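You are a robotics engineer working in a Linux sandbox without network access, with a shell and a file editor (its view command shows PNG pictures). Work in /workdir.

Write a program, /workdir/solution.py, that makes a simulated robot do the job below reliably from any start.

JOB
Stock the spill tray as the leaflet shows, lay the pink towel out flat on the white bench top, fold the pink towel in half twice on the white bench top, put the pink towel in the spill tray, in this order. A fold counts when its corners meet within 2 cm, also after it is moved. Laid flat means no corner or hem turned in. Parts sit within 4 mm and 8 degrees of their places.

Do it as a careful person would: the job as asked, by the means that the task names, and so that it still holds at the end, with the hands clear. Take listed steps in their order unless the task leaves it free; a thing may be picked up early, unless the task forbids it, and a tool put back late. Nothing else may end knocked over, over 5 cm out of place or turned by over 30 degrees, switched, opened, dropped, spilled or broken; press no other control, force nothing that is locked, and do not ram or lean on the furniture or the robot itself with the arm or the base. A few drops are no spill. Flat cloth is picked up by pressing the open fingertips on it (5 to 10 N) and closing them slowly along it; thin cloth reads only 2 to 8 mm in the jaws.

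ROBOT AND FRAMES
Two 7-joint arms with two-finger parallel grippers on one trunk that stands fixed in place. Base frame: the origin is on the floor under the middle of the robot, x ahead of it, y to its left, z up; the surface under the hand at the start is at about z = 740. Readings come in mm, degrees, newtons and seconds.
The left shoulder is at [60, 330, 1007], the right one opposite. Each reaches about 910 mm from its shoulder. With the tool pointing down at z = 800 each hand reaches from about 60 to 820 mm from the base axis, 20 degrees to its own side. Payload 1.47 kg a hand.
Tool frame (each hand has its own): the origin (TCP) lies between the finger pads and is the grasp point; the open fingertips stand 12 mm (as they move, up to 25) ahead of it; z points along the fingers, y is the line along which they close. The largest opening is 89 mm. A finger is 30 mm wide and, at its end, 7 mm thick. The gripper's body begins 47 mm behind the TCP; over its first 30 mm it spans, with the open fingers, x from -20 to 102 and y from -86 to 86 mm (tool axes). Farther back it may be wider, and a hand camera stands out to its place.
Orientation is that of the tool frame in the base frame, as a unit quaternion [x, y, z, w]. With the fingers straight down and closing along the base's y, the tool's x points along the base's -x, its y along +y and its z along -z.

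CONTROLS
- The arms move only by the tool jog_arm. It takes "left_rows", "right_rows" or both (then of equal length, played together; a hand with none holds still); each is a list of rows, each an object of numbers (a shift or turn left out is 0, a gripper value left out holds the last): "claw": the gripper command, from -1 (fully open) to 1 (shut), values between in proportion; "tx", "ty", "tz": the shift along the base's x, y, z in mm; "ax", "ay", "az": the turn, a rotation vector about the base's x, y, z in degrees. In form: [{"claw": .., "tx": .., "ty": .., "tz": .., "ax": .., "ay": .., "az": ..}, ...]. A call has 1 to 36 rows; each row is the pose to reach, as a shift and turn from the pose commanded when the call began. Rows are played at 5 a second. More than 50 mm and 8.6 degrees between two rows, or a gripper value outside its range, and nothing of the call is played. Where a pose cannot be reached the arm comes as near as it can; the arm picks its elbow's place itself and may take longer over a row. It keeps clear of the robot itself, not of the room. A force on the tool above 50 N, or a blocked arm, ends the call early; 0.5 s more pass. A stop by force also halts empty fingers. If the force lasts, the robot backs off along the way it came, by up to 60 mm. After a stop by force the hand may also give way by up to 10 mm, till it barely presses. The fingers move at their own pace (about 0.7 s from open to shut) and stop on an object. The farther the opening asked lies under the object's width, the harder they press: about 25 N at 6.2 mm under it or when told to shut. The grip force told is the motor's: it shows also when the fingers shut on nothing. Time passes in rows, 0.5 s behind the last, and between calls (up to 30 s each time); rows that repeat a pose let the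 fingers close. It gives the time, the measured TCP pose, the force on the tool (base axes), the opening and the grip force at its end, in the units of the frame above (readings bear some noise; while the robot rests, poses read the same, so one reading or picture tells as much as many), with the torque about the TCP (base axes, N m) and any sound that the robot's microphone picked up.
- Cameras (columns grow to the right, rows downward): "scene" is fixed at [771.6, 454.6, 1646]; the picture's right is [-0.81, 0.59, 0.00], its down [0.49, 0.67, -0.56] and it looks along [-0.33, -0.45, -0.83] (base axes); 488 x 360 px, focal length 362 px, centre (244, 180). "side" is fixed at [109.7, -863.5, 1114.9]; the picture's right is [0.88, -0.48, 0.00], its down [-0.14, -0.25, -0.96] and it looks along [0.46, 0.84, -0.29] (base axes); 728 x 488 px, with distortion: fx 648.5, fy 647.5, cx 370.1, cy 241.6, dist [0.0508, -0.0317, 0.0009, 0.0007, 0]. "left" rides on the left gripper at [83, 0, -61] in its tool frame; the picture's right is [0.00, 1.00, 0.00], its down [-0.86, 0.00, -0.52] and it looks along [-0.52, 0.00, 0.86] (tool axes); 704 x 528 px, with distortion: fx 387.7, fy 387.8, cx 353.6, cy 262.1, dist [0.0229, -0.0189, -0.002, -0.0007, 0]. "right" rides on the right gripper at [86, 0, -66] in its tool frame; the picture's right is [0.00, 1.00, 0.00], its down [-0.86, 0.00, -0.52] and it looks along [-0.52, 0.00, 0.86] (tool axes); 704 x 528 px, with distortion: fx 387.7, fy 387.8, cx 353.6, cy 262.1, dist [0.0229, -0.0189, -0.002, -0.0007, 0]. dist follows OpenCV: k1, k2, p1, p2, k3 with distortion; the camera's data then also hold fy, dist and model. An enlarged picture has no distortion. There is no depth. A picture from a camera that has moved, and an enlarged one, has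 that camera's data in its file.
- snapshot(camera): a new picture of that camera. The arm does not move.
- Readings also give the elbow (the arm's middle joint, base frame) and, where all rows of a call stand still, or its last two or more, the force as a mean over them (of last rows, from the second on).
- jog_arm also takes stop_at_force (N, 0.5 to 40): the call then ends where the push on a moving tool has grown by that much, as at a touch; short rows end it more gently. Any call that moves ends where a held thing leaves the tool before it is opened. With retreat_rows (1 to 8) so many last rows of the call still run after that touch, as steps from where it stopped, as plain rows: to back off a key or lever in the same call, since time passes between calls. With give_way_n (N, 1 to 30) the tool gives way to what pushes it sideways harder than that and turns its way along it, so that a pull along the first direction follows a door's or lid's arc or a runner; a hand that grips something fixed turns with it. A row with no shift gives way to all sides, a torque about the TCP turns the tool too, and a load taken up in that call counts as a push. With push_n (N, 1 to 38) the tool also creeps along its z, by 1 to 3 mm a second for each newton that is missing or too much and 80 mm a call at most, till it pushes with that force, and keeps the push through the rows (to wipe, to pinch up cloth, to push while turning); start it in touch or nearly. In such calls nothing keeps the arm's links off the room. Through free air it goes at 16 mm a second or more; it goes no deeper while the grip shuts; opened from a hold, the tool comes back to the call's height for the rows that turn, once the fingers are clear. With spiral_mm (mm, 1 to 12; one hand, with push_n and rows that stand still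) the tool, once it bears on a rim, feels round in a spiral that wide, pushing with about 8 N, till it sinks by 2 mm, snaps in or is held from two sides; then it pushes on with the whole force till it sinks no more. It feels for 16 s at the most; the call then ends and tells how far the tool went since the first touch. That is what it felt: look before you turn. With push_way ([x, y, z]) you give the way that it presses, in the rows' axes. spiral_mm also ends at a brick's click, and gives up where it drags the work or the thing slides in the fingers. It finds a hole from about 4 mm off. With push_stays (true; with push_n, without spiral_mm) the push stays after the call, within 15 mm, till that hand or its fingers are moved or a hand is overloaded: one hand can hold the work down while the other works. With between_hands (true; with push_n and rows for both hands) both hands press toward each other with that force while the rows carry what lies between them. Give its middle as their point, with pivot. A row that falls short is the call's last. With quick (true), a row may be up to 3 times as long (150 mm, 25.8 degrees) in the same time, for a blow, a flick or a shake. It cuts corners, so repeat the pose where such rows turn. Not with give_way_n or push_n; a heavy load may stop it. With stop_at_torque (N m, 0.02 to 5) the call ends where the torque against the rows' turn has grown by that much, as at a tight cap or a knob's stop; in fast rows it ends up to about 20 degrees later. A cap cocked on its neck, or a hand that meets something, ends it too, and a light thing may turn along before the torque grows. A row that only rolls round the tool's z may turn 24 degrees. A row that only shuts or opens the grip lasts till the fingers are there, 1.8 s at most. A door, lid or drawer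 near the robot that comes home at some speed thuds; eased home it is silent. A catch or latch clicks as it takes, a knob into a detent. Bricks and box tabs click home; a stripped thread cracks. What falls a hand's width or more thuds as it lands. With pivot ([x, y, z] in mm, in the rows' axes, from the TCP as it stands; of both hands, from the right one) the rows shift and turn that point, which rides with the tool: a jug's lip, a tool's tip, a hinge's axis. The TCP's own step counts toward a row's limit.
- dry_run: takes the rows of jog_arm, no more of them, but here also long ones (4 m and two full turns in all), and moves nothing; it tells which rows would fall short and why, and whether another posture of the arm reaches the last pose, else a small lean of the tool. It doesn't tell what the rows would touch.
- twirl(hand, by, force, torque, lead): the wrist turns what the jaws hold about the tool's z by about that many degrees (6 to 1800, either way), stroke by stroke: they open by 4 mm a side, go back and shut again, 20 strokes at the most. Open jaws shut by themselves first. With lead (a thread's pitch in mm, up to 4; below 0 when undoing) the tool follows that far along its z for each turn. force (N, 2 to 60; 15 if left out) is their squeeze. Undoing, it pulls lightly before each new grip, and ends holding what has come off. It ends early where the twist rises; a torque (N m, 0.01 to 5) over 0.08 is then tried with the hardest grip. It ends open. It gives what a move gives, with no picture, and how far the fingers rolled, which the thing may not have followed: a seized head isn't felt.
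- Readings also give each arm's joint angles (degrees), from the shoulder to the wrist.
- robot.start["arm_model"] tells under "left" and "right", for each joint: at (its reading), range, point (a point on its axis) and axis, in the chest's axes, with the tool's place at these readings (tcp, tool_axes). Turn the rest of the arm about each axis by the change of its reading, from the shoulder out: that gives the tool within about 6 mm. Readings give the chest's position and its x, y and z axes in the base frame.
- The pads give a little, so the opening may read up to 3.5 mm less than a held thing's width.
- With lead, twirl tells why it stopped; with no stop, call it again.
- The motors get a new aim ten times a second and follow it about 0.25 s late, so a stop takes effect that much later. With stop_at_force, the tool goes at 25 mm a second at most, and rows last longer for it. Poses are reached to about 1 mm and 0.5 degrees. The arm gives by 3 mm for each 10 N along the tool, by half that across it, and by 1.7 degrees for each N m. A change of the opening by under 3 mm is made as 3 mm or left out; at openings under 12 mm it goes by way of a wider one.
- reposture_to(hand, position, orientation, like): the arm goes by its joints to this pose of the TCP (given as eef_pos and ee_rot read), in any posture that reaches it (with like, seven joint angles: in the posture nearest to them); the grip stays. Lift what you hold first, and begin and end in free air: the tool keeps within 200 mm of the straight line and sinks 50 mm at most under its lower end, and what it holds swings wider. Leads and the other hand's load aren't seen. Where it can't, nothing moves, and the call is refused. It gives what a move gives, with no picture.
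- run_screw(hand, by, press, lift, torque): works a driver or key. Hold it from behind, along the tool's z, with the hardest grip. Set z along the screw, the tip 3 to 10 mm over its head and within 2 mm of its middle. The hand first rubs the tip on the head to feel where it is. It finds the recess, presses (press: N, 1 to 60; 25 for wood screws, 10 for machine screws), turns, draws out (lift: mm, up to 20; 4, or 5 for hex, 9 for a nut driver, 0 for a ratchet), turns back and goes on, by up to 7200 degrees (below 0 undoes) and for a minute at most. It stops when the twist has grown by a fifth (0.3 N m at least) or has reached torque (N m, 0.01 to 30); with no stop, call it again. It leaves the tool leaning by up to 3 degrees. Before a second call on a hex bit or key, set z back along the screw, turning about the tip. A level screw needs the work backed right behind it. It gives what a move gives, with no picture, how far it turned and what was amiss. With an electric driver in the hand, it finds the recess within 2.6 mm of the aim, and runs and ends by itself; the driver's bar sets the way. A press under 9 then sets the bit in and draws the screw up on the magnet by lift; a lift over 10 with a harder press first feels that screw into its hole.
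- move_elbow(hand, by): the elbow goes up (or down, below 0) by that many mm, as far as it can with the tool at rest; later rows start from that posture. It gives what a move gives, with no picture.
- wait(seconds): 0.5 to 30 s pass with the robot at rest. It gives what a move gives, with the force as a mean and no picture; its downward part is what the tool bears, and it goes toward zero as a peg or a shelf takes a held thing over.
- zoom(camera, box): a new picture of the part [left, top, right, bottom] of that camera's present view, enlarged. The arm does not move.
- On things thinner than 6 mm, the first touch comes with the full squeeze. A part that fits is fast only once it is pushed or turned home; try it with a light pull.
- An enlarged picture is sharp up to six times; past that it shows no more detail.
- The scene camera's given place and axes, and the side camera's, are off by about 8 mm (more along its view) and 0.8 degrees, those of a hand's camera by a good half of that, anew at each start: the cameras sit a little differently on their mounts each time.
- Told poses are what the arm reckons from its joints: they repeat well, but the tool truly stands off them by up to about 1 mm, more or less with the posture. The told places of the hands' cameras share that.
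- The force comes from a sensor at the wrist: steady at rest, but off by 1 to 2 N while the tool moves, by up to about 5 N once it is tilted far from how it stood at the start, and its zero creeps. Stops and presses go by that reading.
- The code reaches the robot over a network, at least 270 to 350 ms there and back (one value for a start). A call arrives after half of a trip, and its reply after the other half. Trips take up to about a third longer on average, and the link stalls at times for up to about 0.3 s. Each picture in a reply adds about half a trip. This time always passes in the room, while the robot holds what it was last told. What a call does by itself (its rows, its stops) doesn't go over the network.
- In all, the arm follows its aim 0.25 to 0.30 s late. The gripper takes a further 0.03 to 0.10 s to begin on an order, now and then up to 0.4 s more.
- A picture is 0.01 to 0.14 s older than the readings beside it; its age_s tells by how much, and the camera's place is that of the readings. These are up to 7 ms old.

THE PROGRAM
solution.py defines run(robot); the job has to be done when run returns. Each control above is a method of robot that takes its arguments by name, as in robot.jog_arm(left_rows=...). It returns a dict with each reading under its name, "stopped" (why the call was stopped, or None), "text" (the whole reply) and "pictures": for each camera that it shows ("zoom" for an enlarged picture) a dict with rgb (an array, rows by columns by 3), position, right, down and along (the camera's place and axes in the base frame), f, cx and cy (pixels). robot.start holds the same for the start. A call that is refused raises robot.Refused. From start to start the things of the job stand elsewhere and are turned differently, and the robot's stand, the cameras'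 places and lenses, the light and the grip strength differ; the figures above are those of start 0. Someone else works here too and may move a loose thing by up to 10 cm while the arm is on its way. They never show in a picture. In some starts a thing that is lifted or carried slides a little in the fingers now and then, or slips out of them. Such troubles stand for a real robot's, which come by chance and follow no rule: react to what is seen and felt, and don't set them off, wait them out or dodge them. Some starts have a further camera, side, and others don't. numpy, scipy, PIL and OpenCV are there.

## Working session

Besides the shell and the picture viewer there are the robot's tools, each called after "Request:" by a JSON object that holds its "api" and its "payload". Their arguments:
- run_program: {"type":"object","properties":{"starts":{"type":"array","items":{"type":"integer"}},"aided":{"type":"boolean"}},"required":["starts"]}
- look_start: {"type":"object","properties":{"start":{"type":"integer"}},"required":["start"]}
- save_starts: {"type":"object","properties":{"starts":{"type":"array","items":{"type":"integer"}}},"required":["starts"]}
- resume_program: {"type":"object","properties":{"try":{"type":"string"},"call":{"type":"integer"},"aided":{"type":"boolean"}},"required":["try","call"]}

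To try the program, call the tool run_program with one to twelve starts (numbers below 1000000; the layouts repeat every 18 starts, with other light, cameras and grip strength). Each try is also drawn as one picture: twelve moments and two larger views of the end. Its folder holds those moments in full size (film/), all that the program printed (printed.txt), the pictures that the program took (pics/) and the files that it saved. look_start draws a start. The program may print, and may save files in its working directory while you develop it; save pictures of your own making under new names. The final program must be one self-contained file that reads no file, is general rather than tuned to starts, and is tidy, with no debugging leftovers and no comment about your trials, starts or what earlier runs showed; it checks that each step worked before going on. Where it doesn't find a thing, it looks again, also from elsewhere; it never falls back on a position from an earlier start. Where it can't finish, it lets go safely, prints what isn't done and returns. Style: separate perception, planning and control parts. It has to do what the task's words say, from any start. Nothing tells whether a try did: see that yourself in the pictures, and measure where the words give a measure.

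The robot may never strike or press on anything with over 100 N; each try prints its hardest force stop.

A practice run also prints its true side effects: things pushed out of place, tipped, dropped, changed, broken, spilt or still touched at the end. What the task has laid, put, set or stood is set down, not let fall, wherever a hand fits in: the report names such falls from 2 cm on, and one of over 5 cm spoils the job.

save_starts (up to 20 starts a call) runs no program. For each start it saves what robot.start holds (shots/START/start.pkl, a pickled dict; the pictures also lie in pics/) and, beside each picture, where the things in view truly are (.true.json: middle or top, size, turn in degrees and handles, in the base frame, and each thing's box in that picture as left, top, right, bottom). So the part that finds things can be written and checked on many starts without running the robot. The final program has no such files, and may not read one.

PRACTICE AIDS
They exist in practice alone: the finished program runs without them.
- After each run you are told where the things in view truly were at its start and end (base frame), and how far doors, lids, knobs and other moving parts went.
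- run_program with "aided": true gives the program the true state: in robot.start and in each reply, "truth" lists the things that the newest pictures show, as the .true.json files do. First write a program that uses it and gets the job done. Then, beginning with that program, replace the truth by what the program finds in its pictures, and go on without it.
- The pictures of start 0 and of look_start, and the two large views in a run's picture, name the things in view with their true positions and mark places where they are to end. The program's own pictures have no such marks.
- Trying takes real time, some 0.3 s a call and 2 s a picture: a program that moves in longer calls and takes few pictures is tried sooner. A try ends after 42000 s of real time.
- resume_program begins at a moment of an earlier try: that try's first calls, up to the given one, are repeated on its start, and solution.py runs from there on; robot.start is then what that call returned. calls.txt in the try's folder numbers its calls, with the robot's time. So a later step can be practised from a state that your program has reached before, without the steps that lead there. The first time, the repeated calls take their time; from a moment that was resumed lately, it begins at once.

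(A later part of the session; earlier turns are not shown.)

```bash
cd /workdir && cat src/h_plan.py src/m_control.py
```

```text
# ======================================================================================
# Planning: what is where, reach and clearance
# ======================================================================================

SHOULDER = {hand: np.array([60.0, 330.0 * SIDE[hand], 1007.0]) for hand in HANDS}
ARM_SPAN = (150.0, 634.0)
WRIST_BEHIND_TCP, WRIST_OFFSET = 247.0, 76.0
CAMERA_IN_TOOL = np.array([85.0, 0.0, -63.0])
HIGH_Z = 1100.0
ROOM_TO_SLIDE = 30.0


@dataclass
class World:
    """What is known of the things on the bench."""
    tray: Place = None
    leaflet: Place = None
    front_x: float = None
    towel: np.ndarray = None
    loose: dict = field(default_factory=dict)
    stocked: list = field(default_factory=list)

    def pocket(self, item):
        """The item's pose when it is seated."""
        return Frame(self.tray.to_base([item.pocket_x, POCKET_Y, TRAY_FLOOR]), turn3(self.tray.yaw * UP))

    def stocked_solids(self):
        return [self.pocket(item).to_base(item_solid(item)) for item in self.stocked]

    def solids(self, but=(), towel=True, tray=True):
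        found = [frame.to_base(item_solid(item)) for item, frame in self.loose.items() if item not in but]
        found += self.stocked_solids() + [self.leaflet.to_base(leaflet_solid())]
        if tray:
            found += tray_parts(self.tray)
        if towel and self.towel is not None:
            found.append(prism(self.towel, BENCH_Z, BENCH_Z + 60))
        return found

    def levels_at(self, xy):
        """The heights at which a thing about here could rest; none if it is off the bench or out of reach."""
        if (xy[0] < self.front_x - 25 or min(norm(xy - SHOULDER[hand][:2]) for hand in HANDS) > 880
                or outside_by(rectangle(LEAFLET_FOOT), self.leaflet.to_local(xy))[0] < -15):
            return []
        on_tray = self.tray.to_local(xy)
        if outside_by(rectangle(TRAY_SIZE), on_tray)[0] < 0:
            return [TRAY_FLOOR] + [TRAY_TOP] * int(on_tray[1] > 35)
        if self.towel is not None and outside_by(self.towel, xy)[0] < -15:
            return [BENCH_Z, BENCH_Z + 20, BENCH_Z + 40]
        return [BENCH_Z]


class Obstacles:
    def __init__(self, solids):
        self.faces = [np.unique(ConvexHull(solid).equations.round(4), axis=0) for solid in solids]

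    def gap(self, points):
        """The least distance from these points to any obstacle, or a little less."""
        points = np.reshape(points, (-1, 3))
        return min((float((points @ f[:, :3].T + f[:, 3]).max(1).min()) for f in self.faces), default=np.inf)


class Relief:
    """How high a point has to be, over each spot of the bench, to keep a margin from all that stands there."""

    def __init__(self, solids, margin=18.0):
        self.grid = LevelMap((-200, -1100), (1300, 1100), margin / 3)
        self.tops = np.full(self.grid.points.shape[:2], BENCH_Z + margin)
        disc = cv2.getStructuringElement(cv2.MORPH_ELLIPSE, (7, 7))
        for solid in solids:
            near = cv2.dilate(self.grid.fill(hull_of(solid[:, :2])).astype(np.uint8), disc) > 0
            faces = ConvexHull(solid).equations
            faces = faces[faces[:, 2] > 0.1]
            tops = ((margin - faces[:, 3] - self.grid.points[near] @ faces[:, :2].T) / faces[:, 2]).min(1)
            self.tops[near] = np.maximum(self.tops[near], tops)

    def lift(self, points):
        """How far these points have to rise, all together, to be clear."""
        cells = np.clip(np.round(self.grid.to_cells(points)).astype(int), 0, np.array(self.tops.shape[::-1]) - 1)
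        return float((self.tops[cells[..., 1], cells[..., 0]] - points[..., 2]).max())


def block(xs, ys, zs, spacing=15.0):
    axes = [np.linspace(low, high, int(np.ceil(abs(high - low) / spacing)) + 1) for low, high in (xs, ys, zs)]
    return np.stack(np.meshgrid(*axes), -1).reshape(-1, 3)


def hand_points(opening):
    """Points that fill a hand, in its tool frame."""
    half = opening / 2
    parts = [block((-20, 20), (-half - 42, half + 42), (-77, -47)), block((60, 104), (-24, 24), (-85, -47)),
             block((-65, 65), (-65, 65), (-300, -90), 33.0)]
    for side in (-1, 1):
        parts.append(block((-15, 15), (side * half, side * (half + 11)), (-20, fingertip_lead(opening))))
        parts.append(block((-15, 15), (side * half, side * (half + 26)), (-47, -25)))
    return np.vstack(parts)


def in_reach(hand, pose):
    fingers = pose.axes[:, 2]
    to_shoulder = SHOULDER[hand] - (pose.pos - WRIST_BEHIND_TCP * fingers)
    along = to_shoulder @ fingers
    span = np.hypot(along, norm(to_shoulder - along * fingers) - WRIST_OFFSET)
    return ARM_SPAN[0] < span < ARM_SPAN[1]


def middle_yaw(hand, xy):
    """The yaw at which the wrist has the most play."""
    return bearing(np.asarray(xy)[:2] - SHOULDER[hand][:2]) + SIDE[hand] * 172.0


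def wound(hand, xy, yaw):
    """This yaw as the wrist would count it at that place."""
    return middle_yaw(hand, xy) + wrap(yaw - middle_yaw(hand, xy))


def can_take(hand, pose):
    return in_reach(hand, pose) and abs(pose.yaw - middle_yaw(hand, pose.pos)) < 152.0


def route(hand, start, goal, world, opening, load=None, but=()):
    """Waypoints from one pose to another: up, across at the lowest clear height, and down.

    A load is kept high enough to slide in the fingers, over the bench, and round tall things if that is not far.
    """
    relief = Relief(world.solids(but))
    shares = np.linspace(0, 1, 41)
    turned = [start.toward(goal, share).axes for share in shares]
    offsets = np.array([hand_points(opening) @ axes.T for axes in turned])
    if load is not None:
        offsets = np.hstack([offsets, [load @ axes.T - ROOM_TO_SLIDE * UP for axes in turned]])
    way = (goal.pos - start.pos)[:2]
    best = (np.inf, None)
    for aside in (0,) if load is None else (0, 50, -50, 100, -100, 160, -160, 220, -220):
        via = start.toward(goal, 0.5).shifted(aside * across(unit(way)))
        track = np.array([np.interp(shares, [0, 0.5, 1], [start.pos[k], via.pos[k], goal.pos[k]]) for k in (0, 1)]).T
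        z = relief.lift(offsets + at_height(track, 0.0)[:, None])
        cost = 5 * z + np.hypot(norm(way), 2 * aside)
        if cost < best[0] and (aside == 0 or in_reach(hand, via.at_z(z)) and via.pos[0] > world.front_x + 50):
            best = (cost, [pose.at_z(max(z, pose.pos[2])) for pose in (start, via, goal)])
    return [drawn_in(hand, pose) for pose in best[1]] + [goal]


def drawn_in(hand, pose):
    """The pose, moved level toward the shoulder until the arm reaches it."""
    way = unit((SHOULDER[hand] - pose.pos)[:2])
    for shift in np.arange(0.0, 400.0, 5.0):
        if in_reach(hand, pose.shifted(shift * way)):
            return pose.shifted(shift * way)
    return pose


def viewing(hand, point, height, yaw, aside=0.0, slant=17.0):
    """A pose whose camera is that high over the point and has it in the clear part of its picture."""
    forward = heading(yaw)
    eye = np.asarray(point)[:2] - height * np.tan(np.radians(slant)) * forward + aside * across(forward)
    pos = at_height(eye + CAMERA_IN_TOOL[0] * forward, point[2] + height + CAMERA_IN_TOOL[2])
    return drawn_in(hand, Pose(pos, wound(hand, pos, yaw)))


def aiming(hand, pos, point, twist=0.0, slant=17.0):
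    """A pose at pos that leans toward a far point, to have it in the clear part of its picture."""
    way = np.asarray(point) - pos
    lean = max(np.degrees(np.arctan2(norm(way[:2]) + 60.0, 60.0 - way[2])) - slant, 0.0)
    return drawn_in(hand, Pose(np.array(pos, float), wound(hand, pos, bearing(way) + twist), lean * unit(way[:2])))


# ======================================================================================
# Planning: moving the items
# ======================================================================================

LOOK_BACK = 115.0
LEANS = (0, 10, -10, 18, -18, 26, -26, 34, 42)


@dataclass(frozen=True)
class Grasp:
    """A hand's pose on an item; held is the item's pose in the tool frame."""
    hand: str
    pose: Pose
    width: float
    held: Frame
    cost: float = 0.0

    @property
    def opening(self):
        return min(self.width + 34.0, 89.0)

    def backed_off(self, distance):
        return self.pose.shifted(-distance * self.pose.axes[:, 2])

    def pose_for(self, frame, near_yaw):
        """The hand's pose that brings the held item to this pose."""
        axes = frame.axes @ self.held.axes.T
        return Pose.from_axes(frame.pos - axes @ self.held.pos, axes, near_yaw)


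def upright_holds(item, frame, leans):
    """Place, yaw, lean, width and cost of each way to hold an upright item."""
    if item.is_round:
        sides = [(yaw, item.size[0]) for yaw in np.arange(0.0, 360.0, 15.0)]
    else:
        sides = [(frame.yaw + 90 * k, item.size[(k + 1) % 2]) for k in range(4)]
    return [(frame.to_base((item.grip_height + abs(lean) / 4) * UP), yaw, lean, width, abs(lean) + 10 * (lean < 0))
            for (yaw, width), lean in itertools.product(sides, leans)]


def lying_holds(item, frame):
    """The same for a lying item: from its top end at a slant, to stand it up, or else from above, to turn it."""
    level = frame.to_base(item_solid(item))[:, 2].min()
    width = item.size[-1 if abs(frame.axes[2, 0]) > 0.7 else 0]
    ways = [(0.62, 0, -52, 0), (0.62, 0, -44, 10)]
    ways += [(share, turn, lean, 100 - lean / 3 + 50 * abs(share - 0.5))
             for share in (0.3, 0.5, 0.66) for turn in (0, 180) for lean in (0, -15, -30)]
    spots = [frame.to_base(way[0] * item.height * UP) for way in ways]
    return [(at_height(spot, max(spot[2], level + 30)), frame.yaw + turn, lean, width, cost)
            for spot, (_, turn, lean, cost) in zip(spots, ways)]


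def grasps(world, hand, item, frame, for_pocket=False):
    """Ways for a hand to take an item, best first; for the pocket, only those from straight above that fit it."""
    hard = Obstacles(world.solids(but=[item], towel=False))
    soft = Obstacles(world.solids(but=[item]))
    if frame.is_upright:
        holds = upright_holds(item, frame, (0,) if for_pocket else LEANS)
    else:
        holds = [] if for_pocket else lying_holds(item, frame)
    found = []
    for pos, yaw, lean, width, cost in holds:
        pose = Pose(pos, wound(hand, pos, yaw), lean * heading(yaw))
        grasp = Grasp(hand, pose, width, pose.relative(frame))
        if for_pocket and width != item.size[-1]:
            continue
        if not all(can_take(hand, p) for p in (pose, pose.shifted(60 * UP), grasp.backed_off(LOOK_BACK))):
            continue
        swept = np.array([grasp.backed_off(d).to_base(hand_points(grasp.opening)) for d in (0, 30, 70, LOOK_BACK)])
        gap = hard.gap(swept)
        if gap > 4:
            cost += 2 * max(25 - gap, 0) + max(10 - soft.gap(swept), 0) + abs(pose.yaw - middle_yaw(hand, pos)) / 40
            found.append(replace(grasp, cost=cost))
    return sorted(found, key=lambda grasp: grasp.cost)


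def pocket_pose(world, item):
    """The right hand's pose with the item seated: fingers across the rack, camera where it has most room."""
    pos = world.pocket(item).to_base(item.grip_height * UP)
    obstacles = Obstacles(world.solids(but=[item], towel=False, tray=False))
    options = []
    for turn in (180.0, 0.0):
        pose = Pose(pos, wound("right", pos, world.tray.yaw + turn))
        if can_take("right", pose):
            options.append((obstacles.gap(pose.to_base(hand_points(item.size[-1] + 16))), pose))
    if not options:
        raise Trouble(f"the pocket of the {item.name} is out of reach")
    return max(options, key=lambda option: min(option[0], 7.0))[1]


def relay_poses(world, item, grasp):
    """Poses that set the held item down free on the bench, within the right hand's reach, best first.

    It is set upright if the hand can lean that far, and else laid with its top toward that hand's shoulder.
    """
    axes = grasp.pose.carrying(grasp.held).axes
    righting = turn_onto(axes[:, 2], UP)
    can_stand = (righting @ grasp.pose.axes)[2, 2] < -0.62
    others = [hull_of(solid[:, :2]) for solid in world.solids(but=[item], tray=False) + [tray_solid(world.tray)]]
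    spots = LevelMap((world.front_x + 70, -420), (720, 330), 20.0).points.reshape(-1, 2)
    room = np.min([outside_by(outline, spots) for outline in others], 0) - (item.radius if can_stand else 90)
    way = np.linalg.norm(spots - grasp.pose.pos[:2], axis=1)
    obstacles = Obstacles(world.solids(but=[item], towel=False))
    points = hand_points(grasp.opening)
    for index in np.argsort(way / 12 - np.minimum(room, 75)):
        xy = spots[index]
        if room[index] < 15 or not in_reach("right", Pose(at_height(xy + 12 * unit(xy), 940.0), 0.0)):
            continue
        first = 0.0 if can_stand else bearing(SHOULDER["right"][:2] - xy) - bearing(axes[:, 2])
        for turn in first + np.array([0, -30, 30, -60, 60, -90, 90]):
            goal = resting(item, xy, turn3(turn * UP) @ (righting @ axes if can_stand else axes))
            pose = grasp.pose_for(goal, middle_yaw(grasp.hand, xy))
            if (can_take(grasp.hand, pose) and in_reach(grasp.hand, pose.shifted(100 * UP))
                    and pose.to_base(points)[:, 2].min() > BENCH_Z + 2
                    and obstacles.gap([pose.shifted(z * UP).to_base(points) for z in (0, 50, 100)]) > 12):
                yield pose
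                break

# ======================================================================================
# Control
# ======================================================================================

FULL_OPENING = 89.0
ROWS_PER_SECOND = 5.0
ROWS_PER_CALL = 36
TURN_PER_ROW = 8.0
TURN_PER_CALL = 140.0
FELL_SHORT = "the arm fell short"


def claw_for(opening):
    return float(np.clip(1 - 2 * opening / FULL_OPENING, -1, 1))


class Rig:
    """The robot's arms, grippers and cameras, in terms of poses and views."""

    def __init__(self, robot):
        self.robot = robot
        self.reading = robot.start
        self.mounts = {hand: np.zeros(6) for hand in HANDS}

    def call(self, control, **arguments):
        reply = getattr(self.robot, control)(**arguments)
        if "left_eef_pos" in reply:
            self.reading = reply
        return reply

    def pose(self, hand):
        pos = np.array(self.reading[f"{hand}_eef_pos"], float)
        axes = Rotation.from_quat(self.reading[f"{hand}_ee_rot"]).as_matrix()
        forearm = bearing(pos - self.reading[f"{hand}_elbow"])
        wound = forearm + SIDE[hand] * (self.reading[f"{hand}_joint angles"][6] + 180.0)
        return Pose.from_axes(pos, axes, wound)

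    def opening(self, hand):
        return self.reading[f"{hand}_opening"]

    def force(self, hand):
        return np.array(self.reading.get(f"{hand}_mean force", self.reading[f"{hand}_ft_force"]), float)

    def look(self, camera, box=None):
        if box is None:
            picture = self.call("snapshot", camera=camera)["pictures"][camera]
        else:
            picture = self.call("zoom", camera=camera, box=[int(v) for v in box])["pictures"]["zoom"]
        if camera in HANDS:
            return View(picture, self.mounts[camera], self.pose(camera), self.opening(camera))
        return View(picture)

    @staticmethod
    def row(start, pose, opening=None):
        turn = np.degrees(Rotation.from_matrix(pose.axes @ start.axes.T).as_rotvec())
        row = dict(zip(("tx", "ty", "tz", "ax", "ay", "az"), map(float, np.append(pose.pos - start.pos, turn))))
        if opening is not None:
            row["claw"] = claw_for(opening)
        return row

    def follow(self, paths, speed=220.0, openings=None, **options):
        """Take one or both hands through their waypoints, in step. Returns why it stopped early, or None."""
        openings = openings or {}
        last = {hand: self.pose(hand) for hand in paths}
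        steps = []
        for waypoints in zip(*paths.values()):
            goal = dict(zip(paths, waypoints))
            count = max(rows_between(last[hand], goal[hand], speed) for hand in paths)
            steps += [{h: last[h].toward(goal[h], (k + 1) / count) for h in paths} for k in range(count)]
            last = goal
        while steps:
            start = {hand: self.pose(hand) for hand in paths}
            count = 1
            while count < min(len(steps), ROWS_PER_CALL) and all(
                    turn_between(start[h], steps[count][h]) < TURN_PER_CALL for h in paths):
                count += 1
            rows = {f"{h}_rows": [self.row(start[h], step[h], openings.get(h)) for step in steps[:count]]
                    for h in paths}
            stopped = self.call("jog_arm", **rows, **options)["stopped"]
            if stopped:
                return stopped
            if not all(self.is_at(hand, steps[count - 1][hand], 12.0) for hand in paths):
                return FELL_SHORT
            steps = steps[count:]
        return None

    def move(self, hand, *waypoints, opening=None, **options):
        return self.follow({hand: waypoints}, openings={hand: opening}, **options)

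    def settle(self, hand, pose, tolerance=0.4):
        """Go the last little way to a pose."""
        for _ in range(2):
            if norm(self.pose(hand).pos - pose.pos) > tolerance:
                self.move(hand, pose, pose)

    def is_at(self, hand, pose, tolerance=6.0):
        now = self.pose(hand)
        return norm(now.pos - pose.pos) < tolerance and turn_between(now, pose) < 4

    def grip(self, openings):
        self.call("jog_arm", **{f"{hand}_rows": [{"claw": claw_for(opening)}] * 2 for hand, opening in openings.items()})

    def reposture(self, hand, pose):
        """Go by the joints, into the posture with the elbow up and the forearm untwisted."""
        outward = bearing(pose.pos - SHOULDER[hand])
        like = [-SIDE[hand] * outward, -15.0, 0.0, 110.0, 0.0, 85.0, SIDE[hand] * (pose.yaw - outward) - 180.0]
        try:
            self.call("reposture_to", hand=hand, position=[float(v) for v in pose.pos], like=[float(v) for v in like],
                      orientation=[float(v) for v in Rotation.from_matrix(pose.axes).as_quat()])
        except self.robot.Refused:
            self.move(hand, pose)


def rows_between(first, second, speed):
    turns = Rotation.from_matrix([first.toward(second, share).axes for share in np.linspace(0, 1, 13)])
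    fastest = 12 * np.degrees((turns[1:] * turns[:-1].inv()).magnitude().max())
    return int(np.ceil(max(norm(second.pos - first.pos) * ROWS_PER_SECOND / speed, fastest / TURN_PER_ROW, 1.0)))
```

```bash
cd /workdir && cat src/p_bench.py src/q_stock.py
```

```text
# ======================================================================================
# The job: getting about and looking round
# ======================================================================================

def parking(hand):
    return Pose(np.array([340.0, 480.0 * SIDE[hand], HIGH_Z]), 200.0 * SIDE[hand])


class Worker:
    """Joins the rig and what is known of the bench."""

    def __init__(self, robot):
        self.rig = Rig(robot)
        self.world = World()

    def go(self, hand, goal, opening=None, load=None, but=()):
        """Take a hand to a pose, clear of all that is known. Returns why it stopped early, or None."""
        self.park(OTHER[hand])
        if load is None and self.rig.pose(hand).pos[2] > HIGH_Z - 10:
            self.swing_over(hand, goal)
        for last_try in (False, True):
            waypoints = route(hand, self.rig.pose(hand), goal, self.world, max(opening or 0.0, self.rig.opening(hand)),
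                              load, but)
            stopped = self.rig.move(hand, *waypoints, opening=opening, speed=220.0 if load is None else 110.0)
            if stopped != FELL_SHORT or last_try:
                return stopped
            self.swing_over(hand, goal)

    def swing_over(self, hand, goal):
        """Come to high above a pose, in the arm's easiest posture."""
        self.rise(hand)
        self.rig.reposture(hand, drawn_in(hand, goal.at_z(max(HIGH_Z, goal.pos[2]))))

    def rise(self, hand):
        pose = self.rig.pose(hand)
        if pose.pos[2] < HIGH_Z - 10:
            self.rig.move(hand, drawn_in(hand, pose.at_z(min(pose.pos[2] + 100, HIGH_Z))),
                          drawn_in(hand, pose.at_z(HIGH_Z)))

    def park(self, hand):
        if not self.rig.is_at(hand, parking(hand)):
            self.rise(hand)
            self.rig.reposture(hand, parking(hand))

    def look_from_above(self, hand, pose):
        self.park(OTHER[hand])
        self.rise(hand)
        if self.rig.is_at(hand, parking(hand)) or self.rig.move(hand, pose, opening=FULL_OPENING):
            self.rig.reposture(hand, pose)
        if self.rig.opening(hand) < FULL_OPENING - 5:
            self.rig.grip({hand: FULL_OPENING})
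        return self.rig.look(hand)

    def find_tray(self):
        """The tray's rough place, seen from above; the scene camera tells where to look first."""
        hint = self.world.tray or spot_tray(self.rig.look("scene"))
        spots = ([hint.xy] if hint else []) + [np.array([480.0, y]) for y in (-300.0, -30.0, -560.0)]
        for _ in range(7):
            xy = spots.pop(0) if spots else np.array([480.0, -300.0])
            middle = at_height(xy, TRAY_TOP)
            view = self.look_from_above("right", viewing("right", middle, 430, middle_yaw("right", middle), slant=25))
            tray = spot_tray(view)
            if tray is not None and norm(tray.xy - xy) < 50:
                return fit_tray([view], tray, hiding=replace(self.world, tray=tray).stocked_solids())[0]
            if tray is not None:
                spots.insert(0, tray.xy)
        raise Trouble("the tray was not found")

    def calibrate_right(self):
        """See the tray from all round with the right hand, which gives its place and the camera's mount."""
        for _ in range(3):
            tray = self.find_tray()
            middle = at_height(tray.xy, TRAY_TOP)
            views = [self.look_from_above("right", viewing("right", middle, height,
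                                                           middle_yaw("right", middle) + turn, aside, slant))
                     for turn, height, aside, slant in ((-125, 420, 110, 20), (-45, 350, -90, 18),
                                                        (45, 430, -120, 24), (125, 350, 90, 18))]
            places = [place for place in (spot_tray(view, tray) for view in views) if place is not None]
            if len(places) < 3:
                continue
            rough = Place(np.median([p.xy for p in places], 0),
                          tray.yaw + np.median([wrap(p.yaw - tray.yaw) for p in places]))
            tray, mount, share = fit_tray(views, rough, free_mount=True)
            if share > 0.5:
                self.world.tray, self.rig.mounts["right"] = tray, mount
                return views
        raise Trouble("the tray could not be measured")

    def calibrate_left(self):
        """The left camera's mount, from the tray's known place."""
        middle = at_height(self.world.tray.xy, TRAY_TOP)
        views = [self.look_from_above("left", aiming("left", middle + shift, middle, twist, slant))
                 for shift, twist, slant in (([-30, 260, 330], 22, 20), ([-90, 170, 290], -22, 20))]
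        rough = spot_tray(views[-1], self.world.tray)
        if rough is not None and norm(rough.xy - self.world.tray.xy) < 22:
            _, mount, share = fit_tray(views, self.world.tray, place_doubt=0.0, free_mount=True)
            if share > 0.45:
                self.rig.mounts["left"] = mount
                return views
        return None

    def survey(self):
        """Calibrate the hand cameras and find everything on the bench."""
        for hand in HANDS:
            self.park(hand)
        for _ in range(3):
            views = self.calibrate_right()
            more = self.calibrate_left()
            if more:
                break
        else:
            raise Trouble("the left camera could not be calibrated")
        views += more + self.sweep("left") + [self.rig.look("scene")]
        self.world.leaflet = spot_leaflet(views, self.world.tray)
        self.world.front_x = spot_front_edge(views[:-1], self.world.tray)
        if self.world.leaflet is None or self.world.front_x is None:
            raise Trouble("the leaflet or the bench's edge was not found")
        self.note_things(views)

    def sweep(self, hand):
        """Pictures of a hand's half of the bench."""
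        views = []
        for y in (170.0, 460.0):
            pos = np.array([540.0, SIDE[hand] * y, 1130.0])
            views.append(self.look_from_above(hand, drawn_in(hand, Pose(pos, SIDE[hand] * 270.0))))
        return views

    def note_things(self, views, items=KIT, fallen=False):
        """Take the towel and these items to be where most of the pictures agree that they are."""
        world = self.world
        outlines = [outline for outline in map(spot_towel_outline, views) if outline is not None]
        if outlines:
            world.towel = outlines[0]
        for item in items:
            votes = [(score ** 3 * (1.0 if view.hand_pose else 0.5), index, frame) for index, view in enumerate(views)
                     for score, frame in spot_item(view, item, world.levels_at, fallen)[:3] if score > 0.55]
            support = [weight + sum({i: w for w, i, f in reversed(votes) if norm(f.pos - frame.pos) < 40}.values())
                       for weight, _, frame in votes]
            if votes:
                world.loose[item] = votes[int(np.argmax(support))][2]


# ======================================================================================
# The job: stocking the tray
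# ======================================================================================

PECKS = 2.3 * np.array([(0, 0), (1, 0), (-1, 0), (0, 1), (0, -1), (1, 1), (-1, -1), (1, -1), (-1, 1), (2, 0), (-2, 0)])


class Stocker:
    def __init__(self, worker):
        self.worker, self.rig, self.world = worker, worker.rig, worker.world

    def stock(self, item):
        """Seat an item in its pocket; if it cannot be taken for that as it is, first set it where it can."""
        for _ in range(14):
            if item in self.world.stocked:
                return
            if item not in self.world.loose:
                self.search(item)
            direct = grasps(self.world, "right", item, self.world.loose[item], for_pocket=True)
            if not direct:
                if not self.shift(item):
                    self.make_room(item)
                continue
            grasp = self.take(item, direct[0], True)
            if grasp is not None:
                self.seat(item, grasp)
        raise Trouble(f"the {item.name} is not in its pocket")

    def shift(self, item):
        """Have either hand set the item down in a better place. False if neither can get at it."""
        options = [grasp for hand in HANDS for grasp in grasps(self.world, hand, item, self.world.loose[item])]
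        grasp = self.take(item, min(options, key=lambda option: option.cost), False) if options else None
        if grasp is not None:
            self.relay(item, grasp)
        return bool(options)

    def make_room(self, item):
        """Set aside a neighbour of an item that no hand can get at; failing that, have it looked for again."""
        loose = self.world.loose
        distances = {other: norm(frame.pos - loose[item].pos) for other, frame in loose.items() if other != item}
        if not any(self.shift(other) for other in sorted(distances, key=distances.get) if distances[other] < 170):
            del loose[item]

    def search(self, item):
        for hand in sorted(HANDS, key=lambda h: self.rig.is_at(h, parking(h))):
            self.worker.note_things(self.worker.sweep(hand) + [self.rig.look("scene")], [item], fallen=True)
            if item in self.world.loose:
                return
        raise Trouble(f"the {item.name} was not found")

    def measure(self, hand, item):
        """Look at an item from where the hand is and note it as stocked, loose or lost. Returns a loose one's pose."""
        view = self.rig.look(hand)
        self.world.loose.pop(item, None)
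        self.follow_others(view)
        if is_seated(view, item, self.world.pocket(item)):
            self.world.stocked.append(item)
            return None
        for score, frame in spot_item(view, item, self.world.levels_at, fallen=True)[:3]:
            share = score - 0.05
            if frame.is_upright:
                frame, share = fit_top(view, item, frame)
            if score > 0.55 and share > 0.5:
                self.world.loose[item] = frame
                return frame
        return None

    def follow_others(self, view):
        """Note where loose items that the picture shows clearly have been moved to."""
        for item, before in self.world.loose.items():
            for score, frame in spot_item(view, item, self.world.levels_at, fallen=True)[:1]:
                if score > 0.8 and 12 < norm(item_middle(item, frame) - item_middle(item, before)) < 130:
                    self.world.loose[item] = frame

    def take(self, item, grasp, for_pocket):
        """Look, close in and grip. Returns the grasp as made, or None if the item was not as expected."""
        hand, expected = grasp.hand, self.world.loose[item]
        self.worker.go(hand, grasp.backed_off(LOOK_BACK), FULL_OPENING)
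        frame = self.measure(hand, item)
        if frame is None or norm(frame.pos - expected.pos) > 20:
            return None
        options = [option for option in grasps(self.world, hand, item, frame, for_pocket)
                   if turn_between(option.pose, grasp.pose) < 25]
        if not options:
            return None
        grasp = min(options, key=lambda option: turn_between(option.pose, grasp.pose))
        self.rig.move(hand, grasp.backed_off(LOOK_BACK), grasp.backed_off(item.height - item.grip_height + 36.0))
        again = self.measure(hand, item)
        if again is not None and norm(item_middle(item, again) - item_middle(item, frame)) < 7:
            if not self.rig.move(hand, grasp.pose, opening=grasp.opening, stop_at_force=7):
                self.rig.settle(hand, grasp.pose)
                self.rig.grip({hand: grasp.width + 6})
                self.rig.grip({hand: grasp.width - 7})
                if self.holds(grasp):
                    return grasp
            self.rig.grip({hand: grasp.opening})
        self.rig.move(hand, grasp.backed_off(LOOK_BACK))
        return None

    def holds(self, grasp):
        return abs(self.rig.opening(grasp.hand) - grasp.width + 0.5) < 3.5

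    def carry(self, item, grasp, goal):
        """Take the held item to a pose. If it is lost on the way, rise and look for it."""
        self.worker.go(grasp.hand, goal, load=grasp.held.to_base(item_solid(item)), but=[item])
        return self.still_holds(item, grasp)

    def still_holds(self, item, grasp):
        if self.holds(grasp):
            return True
        pose = self.rig.pose(grasp.hand)
        self.rig.move(grasp.hand, drawn_in(grasp.hand, pose.shifted(60 * UP)), opening=grasp.opening)
        self.worker.look_from_above(grasp.hand, viewing(grasp.hand, at_height(pose.pos, BENCH_Z), 400, pose.yaw))
        self.measure(grasp.hand, item)
        return False

    def as_held(self, item, grasp):
        """The grasp as it now is, seen by the hand's camera."""
        return replace(grasp, pose=self.rig.pose(grasp.hand),
                       held=spot_in_hand(self.rig.look(grasp.hand), item, grasp.held))

    def relay(self, item, grasp):
        """Set the held item down where the right hand can take it better."""
        hand = grasp.hand
        goal = next(relay_poses(self.world, item, grasp), grasp.pose)
        if not self.carry(item, grasp, goal.shifted(50 * UP)):
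            return
        self.rig.move(hand, goal.shifted(-12 * UP), stop_at_force=3, speed=25)
        if self.still_holds(item, grasp):
            self.rig.grip({hand: grasp.opening})
            grasp = replace(grasp, pose=self.rig.pose(hand))
            frame = grasp.pose.carrying(grasp.held)
            self.world.loose[item] = resting(item, item_middle(item, frame)[:2], frame.axes)
            self.rig.move(hand, grasp.backed_off(LOOK_BACK))

    def check_tray(self, item, grasp):
        """Refine the tray's place from a picture past the held item. False if the tray is no longer there."""
        view = self.rig.look("right")
        hiding = self.world.stocked_solids() + [view.hand_pose.carrying(grasp.held).to_base(item_solid(item))]
        tray = refine_tray(view, self.world.tray, hiding)
        self.world.tray = tray or self.world.tray
        return tray is not None

    def bring_to_pocket(self, item, grasp):
        """Bring the held item over its pocket, along the rack's free part. Returns the grasp as it then is, or None."""
        over = pocket_pose(self.world, item).shifted((TRAY_TOP - TRAY_FLOOR + 50) * UP)
        if not self.carry(item, grasp, over.shifted(35 * heading(self.world.tray.yaw))):
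            return None
        if not self.check_tray(item, grasp):
            self.relay(item, replace(grasp, pose=self.rig.pose("right")))
            self.world.tray = self.worker.find_tray()
            return None
        self.rig.move("right", pocket_pose(self.world, item).at_z(over.pos[2]), speed=60)
        return self.as_held(item, grasp) if self.still_holds(item, grasp) else None

    def seat(self, item, grasp):
        """Put the held item in its pocket and look at it there; if it will not go in, set it down again."""
        now = self.bring_to_pocket(item, grasp)
        if now is None:
            return
        swung = now.held.axes[:, 2] @ grasp.held.axes[:, 2] < 0.999
        if swung or not self.insert(item, grasp):
            if self.still_holds(item, now):
                self.relay(item, replace(now, pose=self.rig.pose("right")))
            return
        self.rig.grip({"right": grasp.width + 16})
        self.rig.move("right", self.rig.pose("right").at_z(TRAY_FLOOR + item.grip_height + LOOK_BACK + 15))
        self.rig.grip({"right": FULL_OPENING})
        self.measure("right", item)

    def insert(self, item, grasp):
        """Lower the item till it bears; while that is on the pocket's rim, lift it and try beside. False if in vain."""
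        seated = pocket_pose(self.world, item)
        over = z = self.rig.pose("right").pos[2]
        for offset in PECKS:
            goal = seated.shifted(turn2(self.world.tray.yaw) @ offset)
            self.rig.move("right", self.rig.pose("right").at_z(z), goal.at_z(z), goal.at_z(z), speed=40)
            self.rig.move("right", goal.shifted(-6 * UP), stop_at_force=4, speed=25)
            pose = self.rig.pose("right")
            if not self.holds(grasp):
                return True
            if pose.pos[2] < goal.pos[2] + 12 or pose.carrying(self.as_held(item, grasp).held).pos[2] < TRAY_FLOOR + 14:
                return True
            z = pose.pos[2] + 6
        self.rig.move("right", self.rig.pose("right").at_z(over))
        return False
```

```bash
cd /workdir && cat dev/x_spy.py dev/x_stock.py dev/x_tw.py dev/t11.py dev/lg.sh dev/show.py dev/common.py dev/build.sh
```

```text
import pickle, time, traceback
np.set_printoptions(suppress=True, linewidth=200, precision=1)
class Spy:
    """Development wrapper: keeps the truth and the pictures."""
    def __init__(self, robot):
        self._r=robot; self.start=robot.start; self.Refused=robot.Refused; self.T={}; self.n=0; self.data=[]; self.reading=robot.start; self.rig=None; self.real={}; self.t0=time.time()
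        self._note(robot.start)
    def _note(self,r):
        for t in r.get('truth',[]):
            if 'centre' in t: self.T[t['name']]=t
    def __getattr__(self,name):
        def f(**k):
            t0=time.time(); r=getattr(self._r,name)(**k); self.n+=1; self._note(r); self.real[name]=self.real.get(name,0)+time.time()-t0
            if 'left_eef_pos' in r: self.reading=r
            if r.get('stopped'): print('  [%d] stopped: %s'%(self.n,r['stopped'][:90]))
            for c,p in r.get('pictures',{}).items():
                cam=k.get('camera',c)
                self.data.append(dict(tag=str(self.n),cam=cam,pic=p,truth=r.get('truth',[]),mount=None if self.rig is None or cam not in HANDS else self.rig.mounts[cam].copy(),reading={a:b for a,b in self.reading.items() if a not in('pictures','truth','text')}))
            return r
        return f
    def dump(self): print('REAL',round(time.time()-self.t0),{k:round(v) for k,v in self.real.items()},len(self.data),'pics'); pickle.dump(self.data,open('data.pkl','wb'))
    def err(self,name,place,period=360):
        t=self.T.get(name)
        return None if t is None or place is None else '%s %.1f z%d tilt%d'%((place.xy-t['centre'][:2]).round(1),wrap(place.yaw-t['yaw'],period),t['foot_top_z'][0],t['tilt'])
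    def ferr(self,item,f):
        t=self.T.get(item.name)
        return None if t is None or f is None else '%s %.1f %s | z%d tilt%d'%((item_middle(item,f)-t['centre']).round(1),0 if item.is_round else wrap(f.yaw-t['yaw'],90),'up' if f.is_upright else 'LYING %d'%f.yaw,t['foot_top_z'][0],t['tilt'])
def trace(spy,obj,name,show=lambda r,*a,**k:r):
    f=getattr(obj,name) if not isinstance(obj,dict) else obj[name]
    def g(*a,**k):
        r=f(*a,**k); print('  [%d t%d] %s'%(spy.n,spy.reading['time'],name),show(r,*a,**k)); return r
    if isinstance(obj,dict): obj[name]=g
    else: setattr(obj,name,g)
def trace_stock(spy,w,st):
    def inh(it):
        t=spy.T.get(it.name); return t and ((w.rig.pose('right').to_local(t['centre'])-[0,0,it.grip_height-it.height/2]).round(1),t['tilt'])
    trace(spy,st,'measure',lambda r,h,it:(h,it.name[:8],spy.ferr(it,r)))
    trace(spy,st,'search',lambda r,it:spy.ferr(it,w.world.loose.get(it)))
    trace(spy,st,'take',lambda r,it,g,fp:(g.hand,r is not None,'lean',round(norm(g.pose.lean)),fp))
    trace(spy,st,'relay',lambda r,it,g:spy.ferr(it,w.world.loose.get(it)))
    trace(spy,st,'as_held',lambda r,it,g:((r.held.pos-g.held.pos).round(1),'true',inh(it)))
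    trace(spy,st,'insert',lambda r,it,g:(r,(w.rig.pose('right').pos-pocket_pose(w.world,it).pos).round(1)))
    trace(spy,st.seat.__func__.__globals__,'refine_tray',lambda r,*a:spy.err('spill tray',r))
    trace(spy,st.seat.__func__.__globals__,'fit_tray',lambda r,*a,**k:round(float(r[2]),2))
    trace(spy,st,'make_room')
    f=w.rig.follow
    def follow(paths,*a,**k):
        r=f(paths,*a,**k)
        if r==FELL_SHORT: print('  [%d] FELL SHORT'%spy.n,{h:(w.rig.pose(h).pos.round(),p[-1].pos.round(),round(p[-1].yaw),w.rig.reading[h+'_joint angles']) for h,p in paths.items()},[b for a,b in w.rig.reading.items() if 'reach' in a])
        return r
    w.rig.follow=follow
def do_stock(spy,w):
    st=Stocker(w); trace_stock(spy,w,st)
    w.survey()
    print('mounts',{h:w.rig.mounts[h].round(2).tolist() for h in HANDS},'tray',spy.err('spill tray',w.world.tray),'leaf',spy.err('leaflet',w.world.leaflet),w.world.front_x,w.rig.reading['time'])
    for it,p in w.world.loose.items(): print('  ',it.name,spy.ferr(it,p))
    for it in KIT:
        st.stock(it); print('STOCKED',it.name,spy.ferr(it,w.world.pocket(it)),w.rig.reading['time'],spy.n)
    print('STATE',[[*map(float,p.xy.round(1)),round(float(p.yaw),1)] for p in (w.world.tray,w.world.leaflet)]+[w.world.front_x,[w.rig.mounts[h].round(2).tolist() for h in HANDS]])
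def run(robot):
    import sys; sys.stdout=open('log.txt','w',buffering=1)
    spy=Spy(robot); w=Worker(spy); spy.rig=w.rig
    try:
        do_stock(spy,w)
        m=at_height(middle_of(w.world.towel),740)
        w.look_from_above('left',viewing('left',m,400,180,slant=19)); w.look_from_above('left',viewing('left',m,400,270,slant=19))
        print('END',spy.n)
    except Exception: traceback.print_exc(file=sys.stdout)
    spy.dump()
def resumed(robot, tray, leaflet, front, mounts):
    import sys; sys.stdout=open('log.txt','w',buffering=1)
    spy=Spy(robot); w=Worker(spy); spy.rig=w.rig
    w.world=World(Place(np.array(tray[:2],float),tray[2]),Place(np.array(leaflet[:2],float),leaflet[2]),front,None,{},list(KIT))
    w.rig.mounts.update({'left':np.array(mounts[0]),'right':np.array(mounts[1]),'side':np.zeros(6)})
    return spy,w,w.rig
def S0(robot): return resumed(robot,(490,-303,-80.8),(799,-242,-96),268,([-0.62,-0.17,0.07,-3.32,3.52,-18.79],[-0.02,0.32,-0.21,0.86,3.29,-9.09]))
def corners(spy): return np.array(spy.T['pink towel']['own_corners'])
def tw(spy,tag=''):
    t=spy.T['pink towel']; c=corners(spy)
    print('[%d] %s'%(spy.n,tag),c.astype(int).tolist(),'sides',np.linalg.norm(c-np.roll(c,1,0),axis=1).round(),'open',t['lies_open'],'top',t['top_z'],'t',spy.reading['time'])
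def zoom_on(rig,cam,point,half):
    v=View(rig.robot.fixed[cam]); px=v.project(np.array(point,float)); r=half/v.pixel_size(point)
    h,w_=v.rgb.shape[:2]; box=[max(px[0]-r*1.4,0),max(px[1]-r,0),min(px[0]+r*1.4,w_),min(px[1]+r,h)]
    return rig.look(cam,box)
def pinch(rig,poses,opening=44.0,push=7):
    z=BENCH_Z+fingertip_lead(opening)
    rig.follow({h:[p.at_z(z+12)] for h,p in poses.items()},openings={h:opening for h in poses})
    for h in poses:
        rows=[{'claw':claw_for(opening)}]*6+[{'claw':claw_for(o)} for o in np.linspace(opening,0,12)]+[{'claw':1.0}]*2
        r=rig.call('jog_arm',**{h+'_rows':rows},push_n=push)
        print('pinch',h,r[h+'_eef_pos'],r[h+'_opening'],r[h+'_gripper_force'],r[h+'_ft_force'],r['stopped'])
def easy(hand,xy,way,z=850):
    m=middle_yaw(hand,xy); return Pose(at_height(xy,z),m+wrap(way-m,180))
def hover(w,poses):
    for h,p in poses.items():
        w.rise(h); w.rig.reposture(h,drawn_in(h,p.at_z(1050)))
    go(w.rig,{h:[p] for h,p in poses.items()})
def go(rig,paths,**k):
    s=rig.follow(paths,**k)
    if s:
        print(s,{h:(rig.pose(h).pos-p[-1].pos,turn_between(rig.pose(h),p[-1])) for h,p in paths.items()},{a:b for a,b in rig.reading.items() if 'reach' in a or 'joint a' in a})
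        if s!=FELL_SHORT or max(norm(rig.pose(h).pos-p[-1].pos) for h,p in paths.items())>20: raise Trouble(s)
def arc(a,b,h,n=14):
    return [a.toward(b,(1-np.cos(t))/2).shifted([0,0,h*np.sin(t)]) for t in np.linspace(0,np.pi,n+1)[1:]]
def pinch2(rig,poses,opening=44.0,push=7):
    z=BENCH_Z+fingertip_lead(opening)
    go(rig,{h:[p.at_z(z+10)] for h,p in poses.items()},openings={h:opening for h in poses})
    for h in poses:
        rows=[{'claw':claw_for(opening)}]*4+[{'claw':claw_for(o)} for o in np.linspace(opening,0,int(opening/4)+1)]+[{'claw':1.0}]*2
        r=rig.call('jog_arm',**{h+'_rows':rows},push_n=push)
        print('pinch',h,r[h+'_eef_pos'],r[h+'_opening'],r[h+'_gripper_force'],r[h+'_ft_force'],r['stopped'])
def outline_of(view,z=743):
    cs=cv2.findContours(towel_mask(view).astype(np.uint8),cv2.RETR_EXTERNAL,cv2.CHAIN_APPROX_NONE)[0]
    return view.on_level(max(cs,key=cv2.contourArea)[:,0].astype(float),z)[:,:2]
def quad(o):
    box=cv2.boxPoints(cv2.minAreaRect(o.astype(np.float32))); m=box.mean(0); a=unit(box[1]-box[0]); b=unit(box[2]-box[1])
    q=np.array([o[np.argmax(o@(s*a+t*b))] for s in(-1,1) for t in(-1,1)])
    return np.array([q[np.argmax(q@d)] for d in ([1,1],[1,-1],[-1,-1],[-1,1])])
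def edge_at(o,p,out,half=12):
    k=np.abs((o-p)@across(out))<half; d=(o[k]-p)@out; d=d[np.abs(d)<45]
    return p+out*np.median(d)
def overview(w,xy,hand='left'):
    w.park(OTHER[hand]); v=w.look_from_above(hand,viewing(hand,[*xy,740],420,180,slant=19)); o=outline_of(v); q=quad(o)
    print('quad',q.round().tolist(),np.linalg.norm(q-np.roll(q,1,0),axis=1),'area',area_of(o)/380/280); return o,q
def pinch3(rig,poses,opening=28.0,push=7,shifts={},thick=0):
    z=BENCH_Z+fingertip_lead(opening)+thick
    go(rig,{h:[p.at_z(z+10)] for h,p in poses.items()},openings={h:opening for h in poses})
    os_=[opening]*5+list(np.arange(opening-4,11.9,-4))+[0,0,0,0]
    rows={}
    for h in poses:
        s=np.array(shifts.get(h,[0,0]),float)
        rows[h+'_rows']=[{'claw':claw_for(o),'tx':float(s[0]*(1-o/opening)),'ty':float(s[1]*(1-o/opening))} for o in os_]
    r=rig.call('jog_arm',**rows,push_n=push)
    for h in poses: print('pinch',h,r[h+'_eef_pos'],r[h+'_opening'],r[h+'_gripper_force'],r[h+'_ft_force'],r['stopped'])
exec(open('/workdir/dev/t3.py').read().split("if __name__")[0])
import re
for run in sorted(glob.glob('runs/026_start*')):
    d=pickle.load(open(f'{run}/data.pkl','rb')); TT={}; log=open(run+'/log.txt').read(); E={e['tag']:e for e in d}
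    for e in d:
        TT.update(tdict(e['truth'])); e['TT']=dict(TT)
    out=[]
    for e in d:
        if e['cam']!='right' or 'spill tray' not in e['TT']: continue
        v=dview(e,e['mount']); T=tdict(e['truth']); t=e['TT']['spill tray']
        W=World(Place(np.array(t['centre'][:2])+[1,1],t['yaw']),Place(np.array([900.,-200]),-90),220)
        if re.search(r'\[%s t\d+\] measure'%e['tag'],log):
            for it in KIT:
                t=e['TT'].get(it.name); truly=t is not None and norm(item_middle(it,W.pocket(it))-t['centre'])<6
                near=norm((v.hand_pose.pos-W.pocket(it).pos)[:2])<15
                s=is_seated(v,it,W.pocket(it))
                if (s and not truly) or (truly and near and not s): out.append(('SEAT',e['tag'],it.name[:6],s,truly))
        if re.search(r'\[%s t\d+\] as_held'%e['tag'],log):
            it=min((i for i in KIT if i.name in T),key=lambda i:norm(v.hand_pose.pos-T[i.name]['centre']))
            held=Frame(np.array([0,0,it.grip_height*1.]),np.diag([-1.,1,-1])); f=spot_in_hand(v,it,held)
            c=v.hand_pose.to_local(T[it.name]['centre'])
            if norm(item_middle(it,f)-c)>4: out.append(('HAND',e['tag'],it.name[:6],(item_middle(it,f)-c).round(),T[it.name]['tilt']))
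        if re.search(r'\[%s t\d+\] refine'%e['tag'],log):
            it=min((i for i in KIT if i.name in T),key=lambda i:norm(v.hand_pose.pos-T[i.name]['centre'])); W.stocked=list(KIT[:KIT.index(it)])
            hid=W.stocked_solids()+[v.hand_pose.carrying(Frame(np.array([0,0,it.grip_height*1.]),np.diag([-1.,1,-1]))).to_base(item_solid(it))]
            out.append(tuple(round(float(fit_tray([v],Place(W.tray.xy+o,W.tray.yaw),0.5,False,hid,(4.,2.5,2.))[2]),2) for o in ([0,0],[12,9],[-30,20])))
    print(run[-7:],out)
#!/bin/bash
# lg.sh run [from-line-pattern count]
grep -v -E "the force on the tool changed|^    |^  File|Traceback" /workdir/runs/$1/log.txt | sed 's/array//g; s/  */ /g' | cut -c1-${W:-170}
"""show.py cols scale run:tag,tag ..."""
import sys;sys.path.insert(0,'/workdir/dev')
from montage import *
ims=[]
for a in sys.argv[3:]:
    run,tags=a.split(':'); d=pickle.load(open(f'/workdir/runs/{run}/data.pkl','rb')); es=[]
    for t in tags.split(','):
        if '-' in t: lo,hi=map(int,t.split('-')); es+=[x for x in d if lo<=int(x['tag'])<=hi]
        else: es+=[x for x in d if int(x['tag'])>=int(t)][:1]
    for e in es:
        im=e['pic']['rgb'][...,::-1].copy(); cv2.putText(im,f"{run[-7:]} {e['tag']} {e['cam']}",(5,25),0,0.8,(0,0,255),2); ims.append(im)
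cv2.imwrite('/workdir/view/a.png',mont(ims,int(sys.argv[1]),float(sys.argv[2])))
import sys,glob,pickle,json
sys.path.insert(0,'/workdir/dev')
from montage import mont
for f in sorted(glob.glob('/workdir/src/*.py')): exec(compile(open(f).read(),f,'exec'))
def tdict(tr):
    return {t['name']+('T' if 'top' in t else ''):t for t in tr}
def start_truth(s):
    T={}
    for f in glob.glob(f'/workdir/shots/{s}/pics/*.true.json'): T.update(tdict(json.load(open(f))['things']))
    return T
def start(s): return pickle.load(open(f'/workdir/shots/{s}/start.pkl','rb'))
def save(im,name='a'): cv2.imwrite(f'/workdir/view/{name}.png',np.ascontiguousarray(im[...,::-1]) if im.ndim==3 else im)
def poly(im,px,col,closed=True,k=1):
    cv2.polylines(im,[np.round(((np.asarray(px)+.5)*k-.5)*16).astype(np.int32)],closed,col,1,cv2.LINE_AA,4)
def loadpic(path):
    p=json.load(open(path[:-4]+'.json')); p['rgb']=cv2.imread(path)[...,::-1].copy(); return p
#!/bin/bash
# usage: build.sh [extra dev files]
cd /workdir; cat src/*.py "$@" > solution.py; python3 -m py_compile solution.py && wc -l solution.py
```

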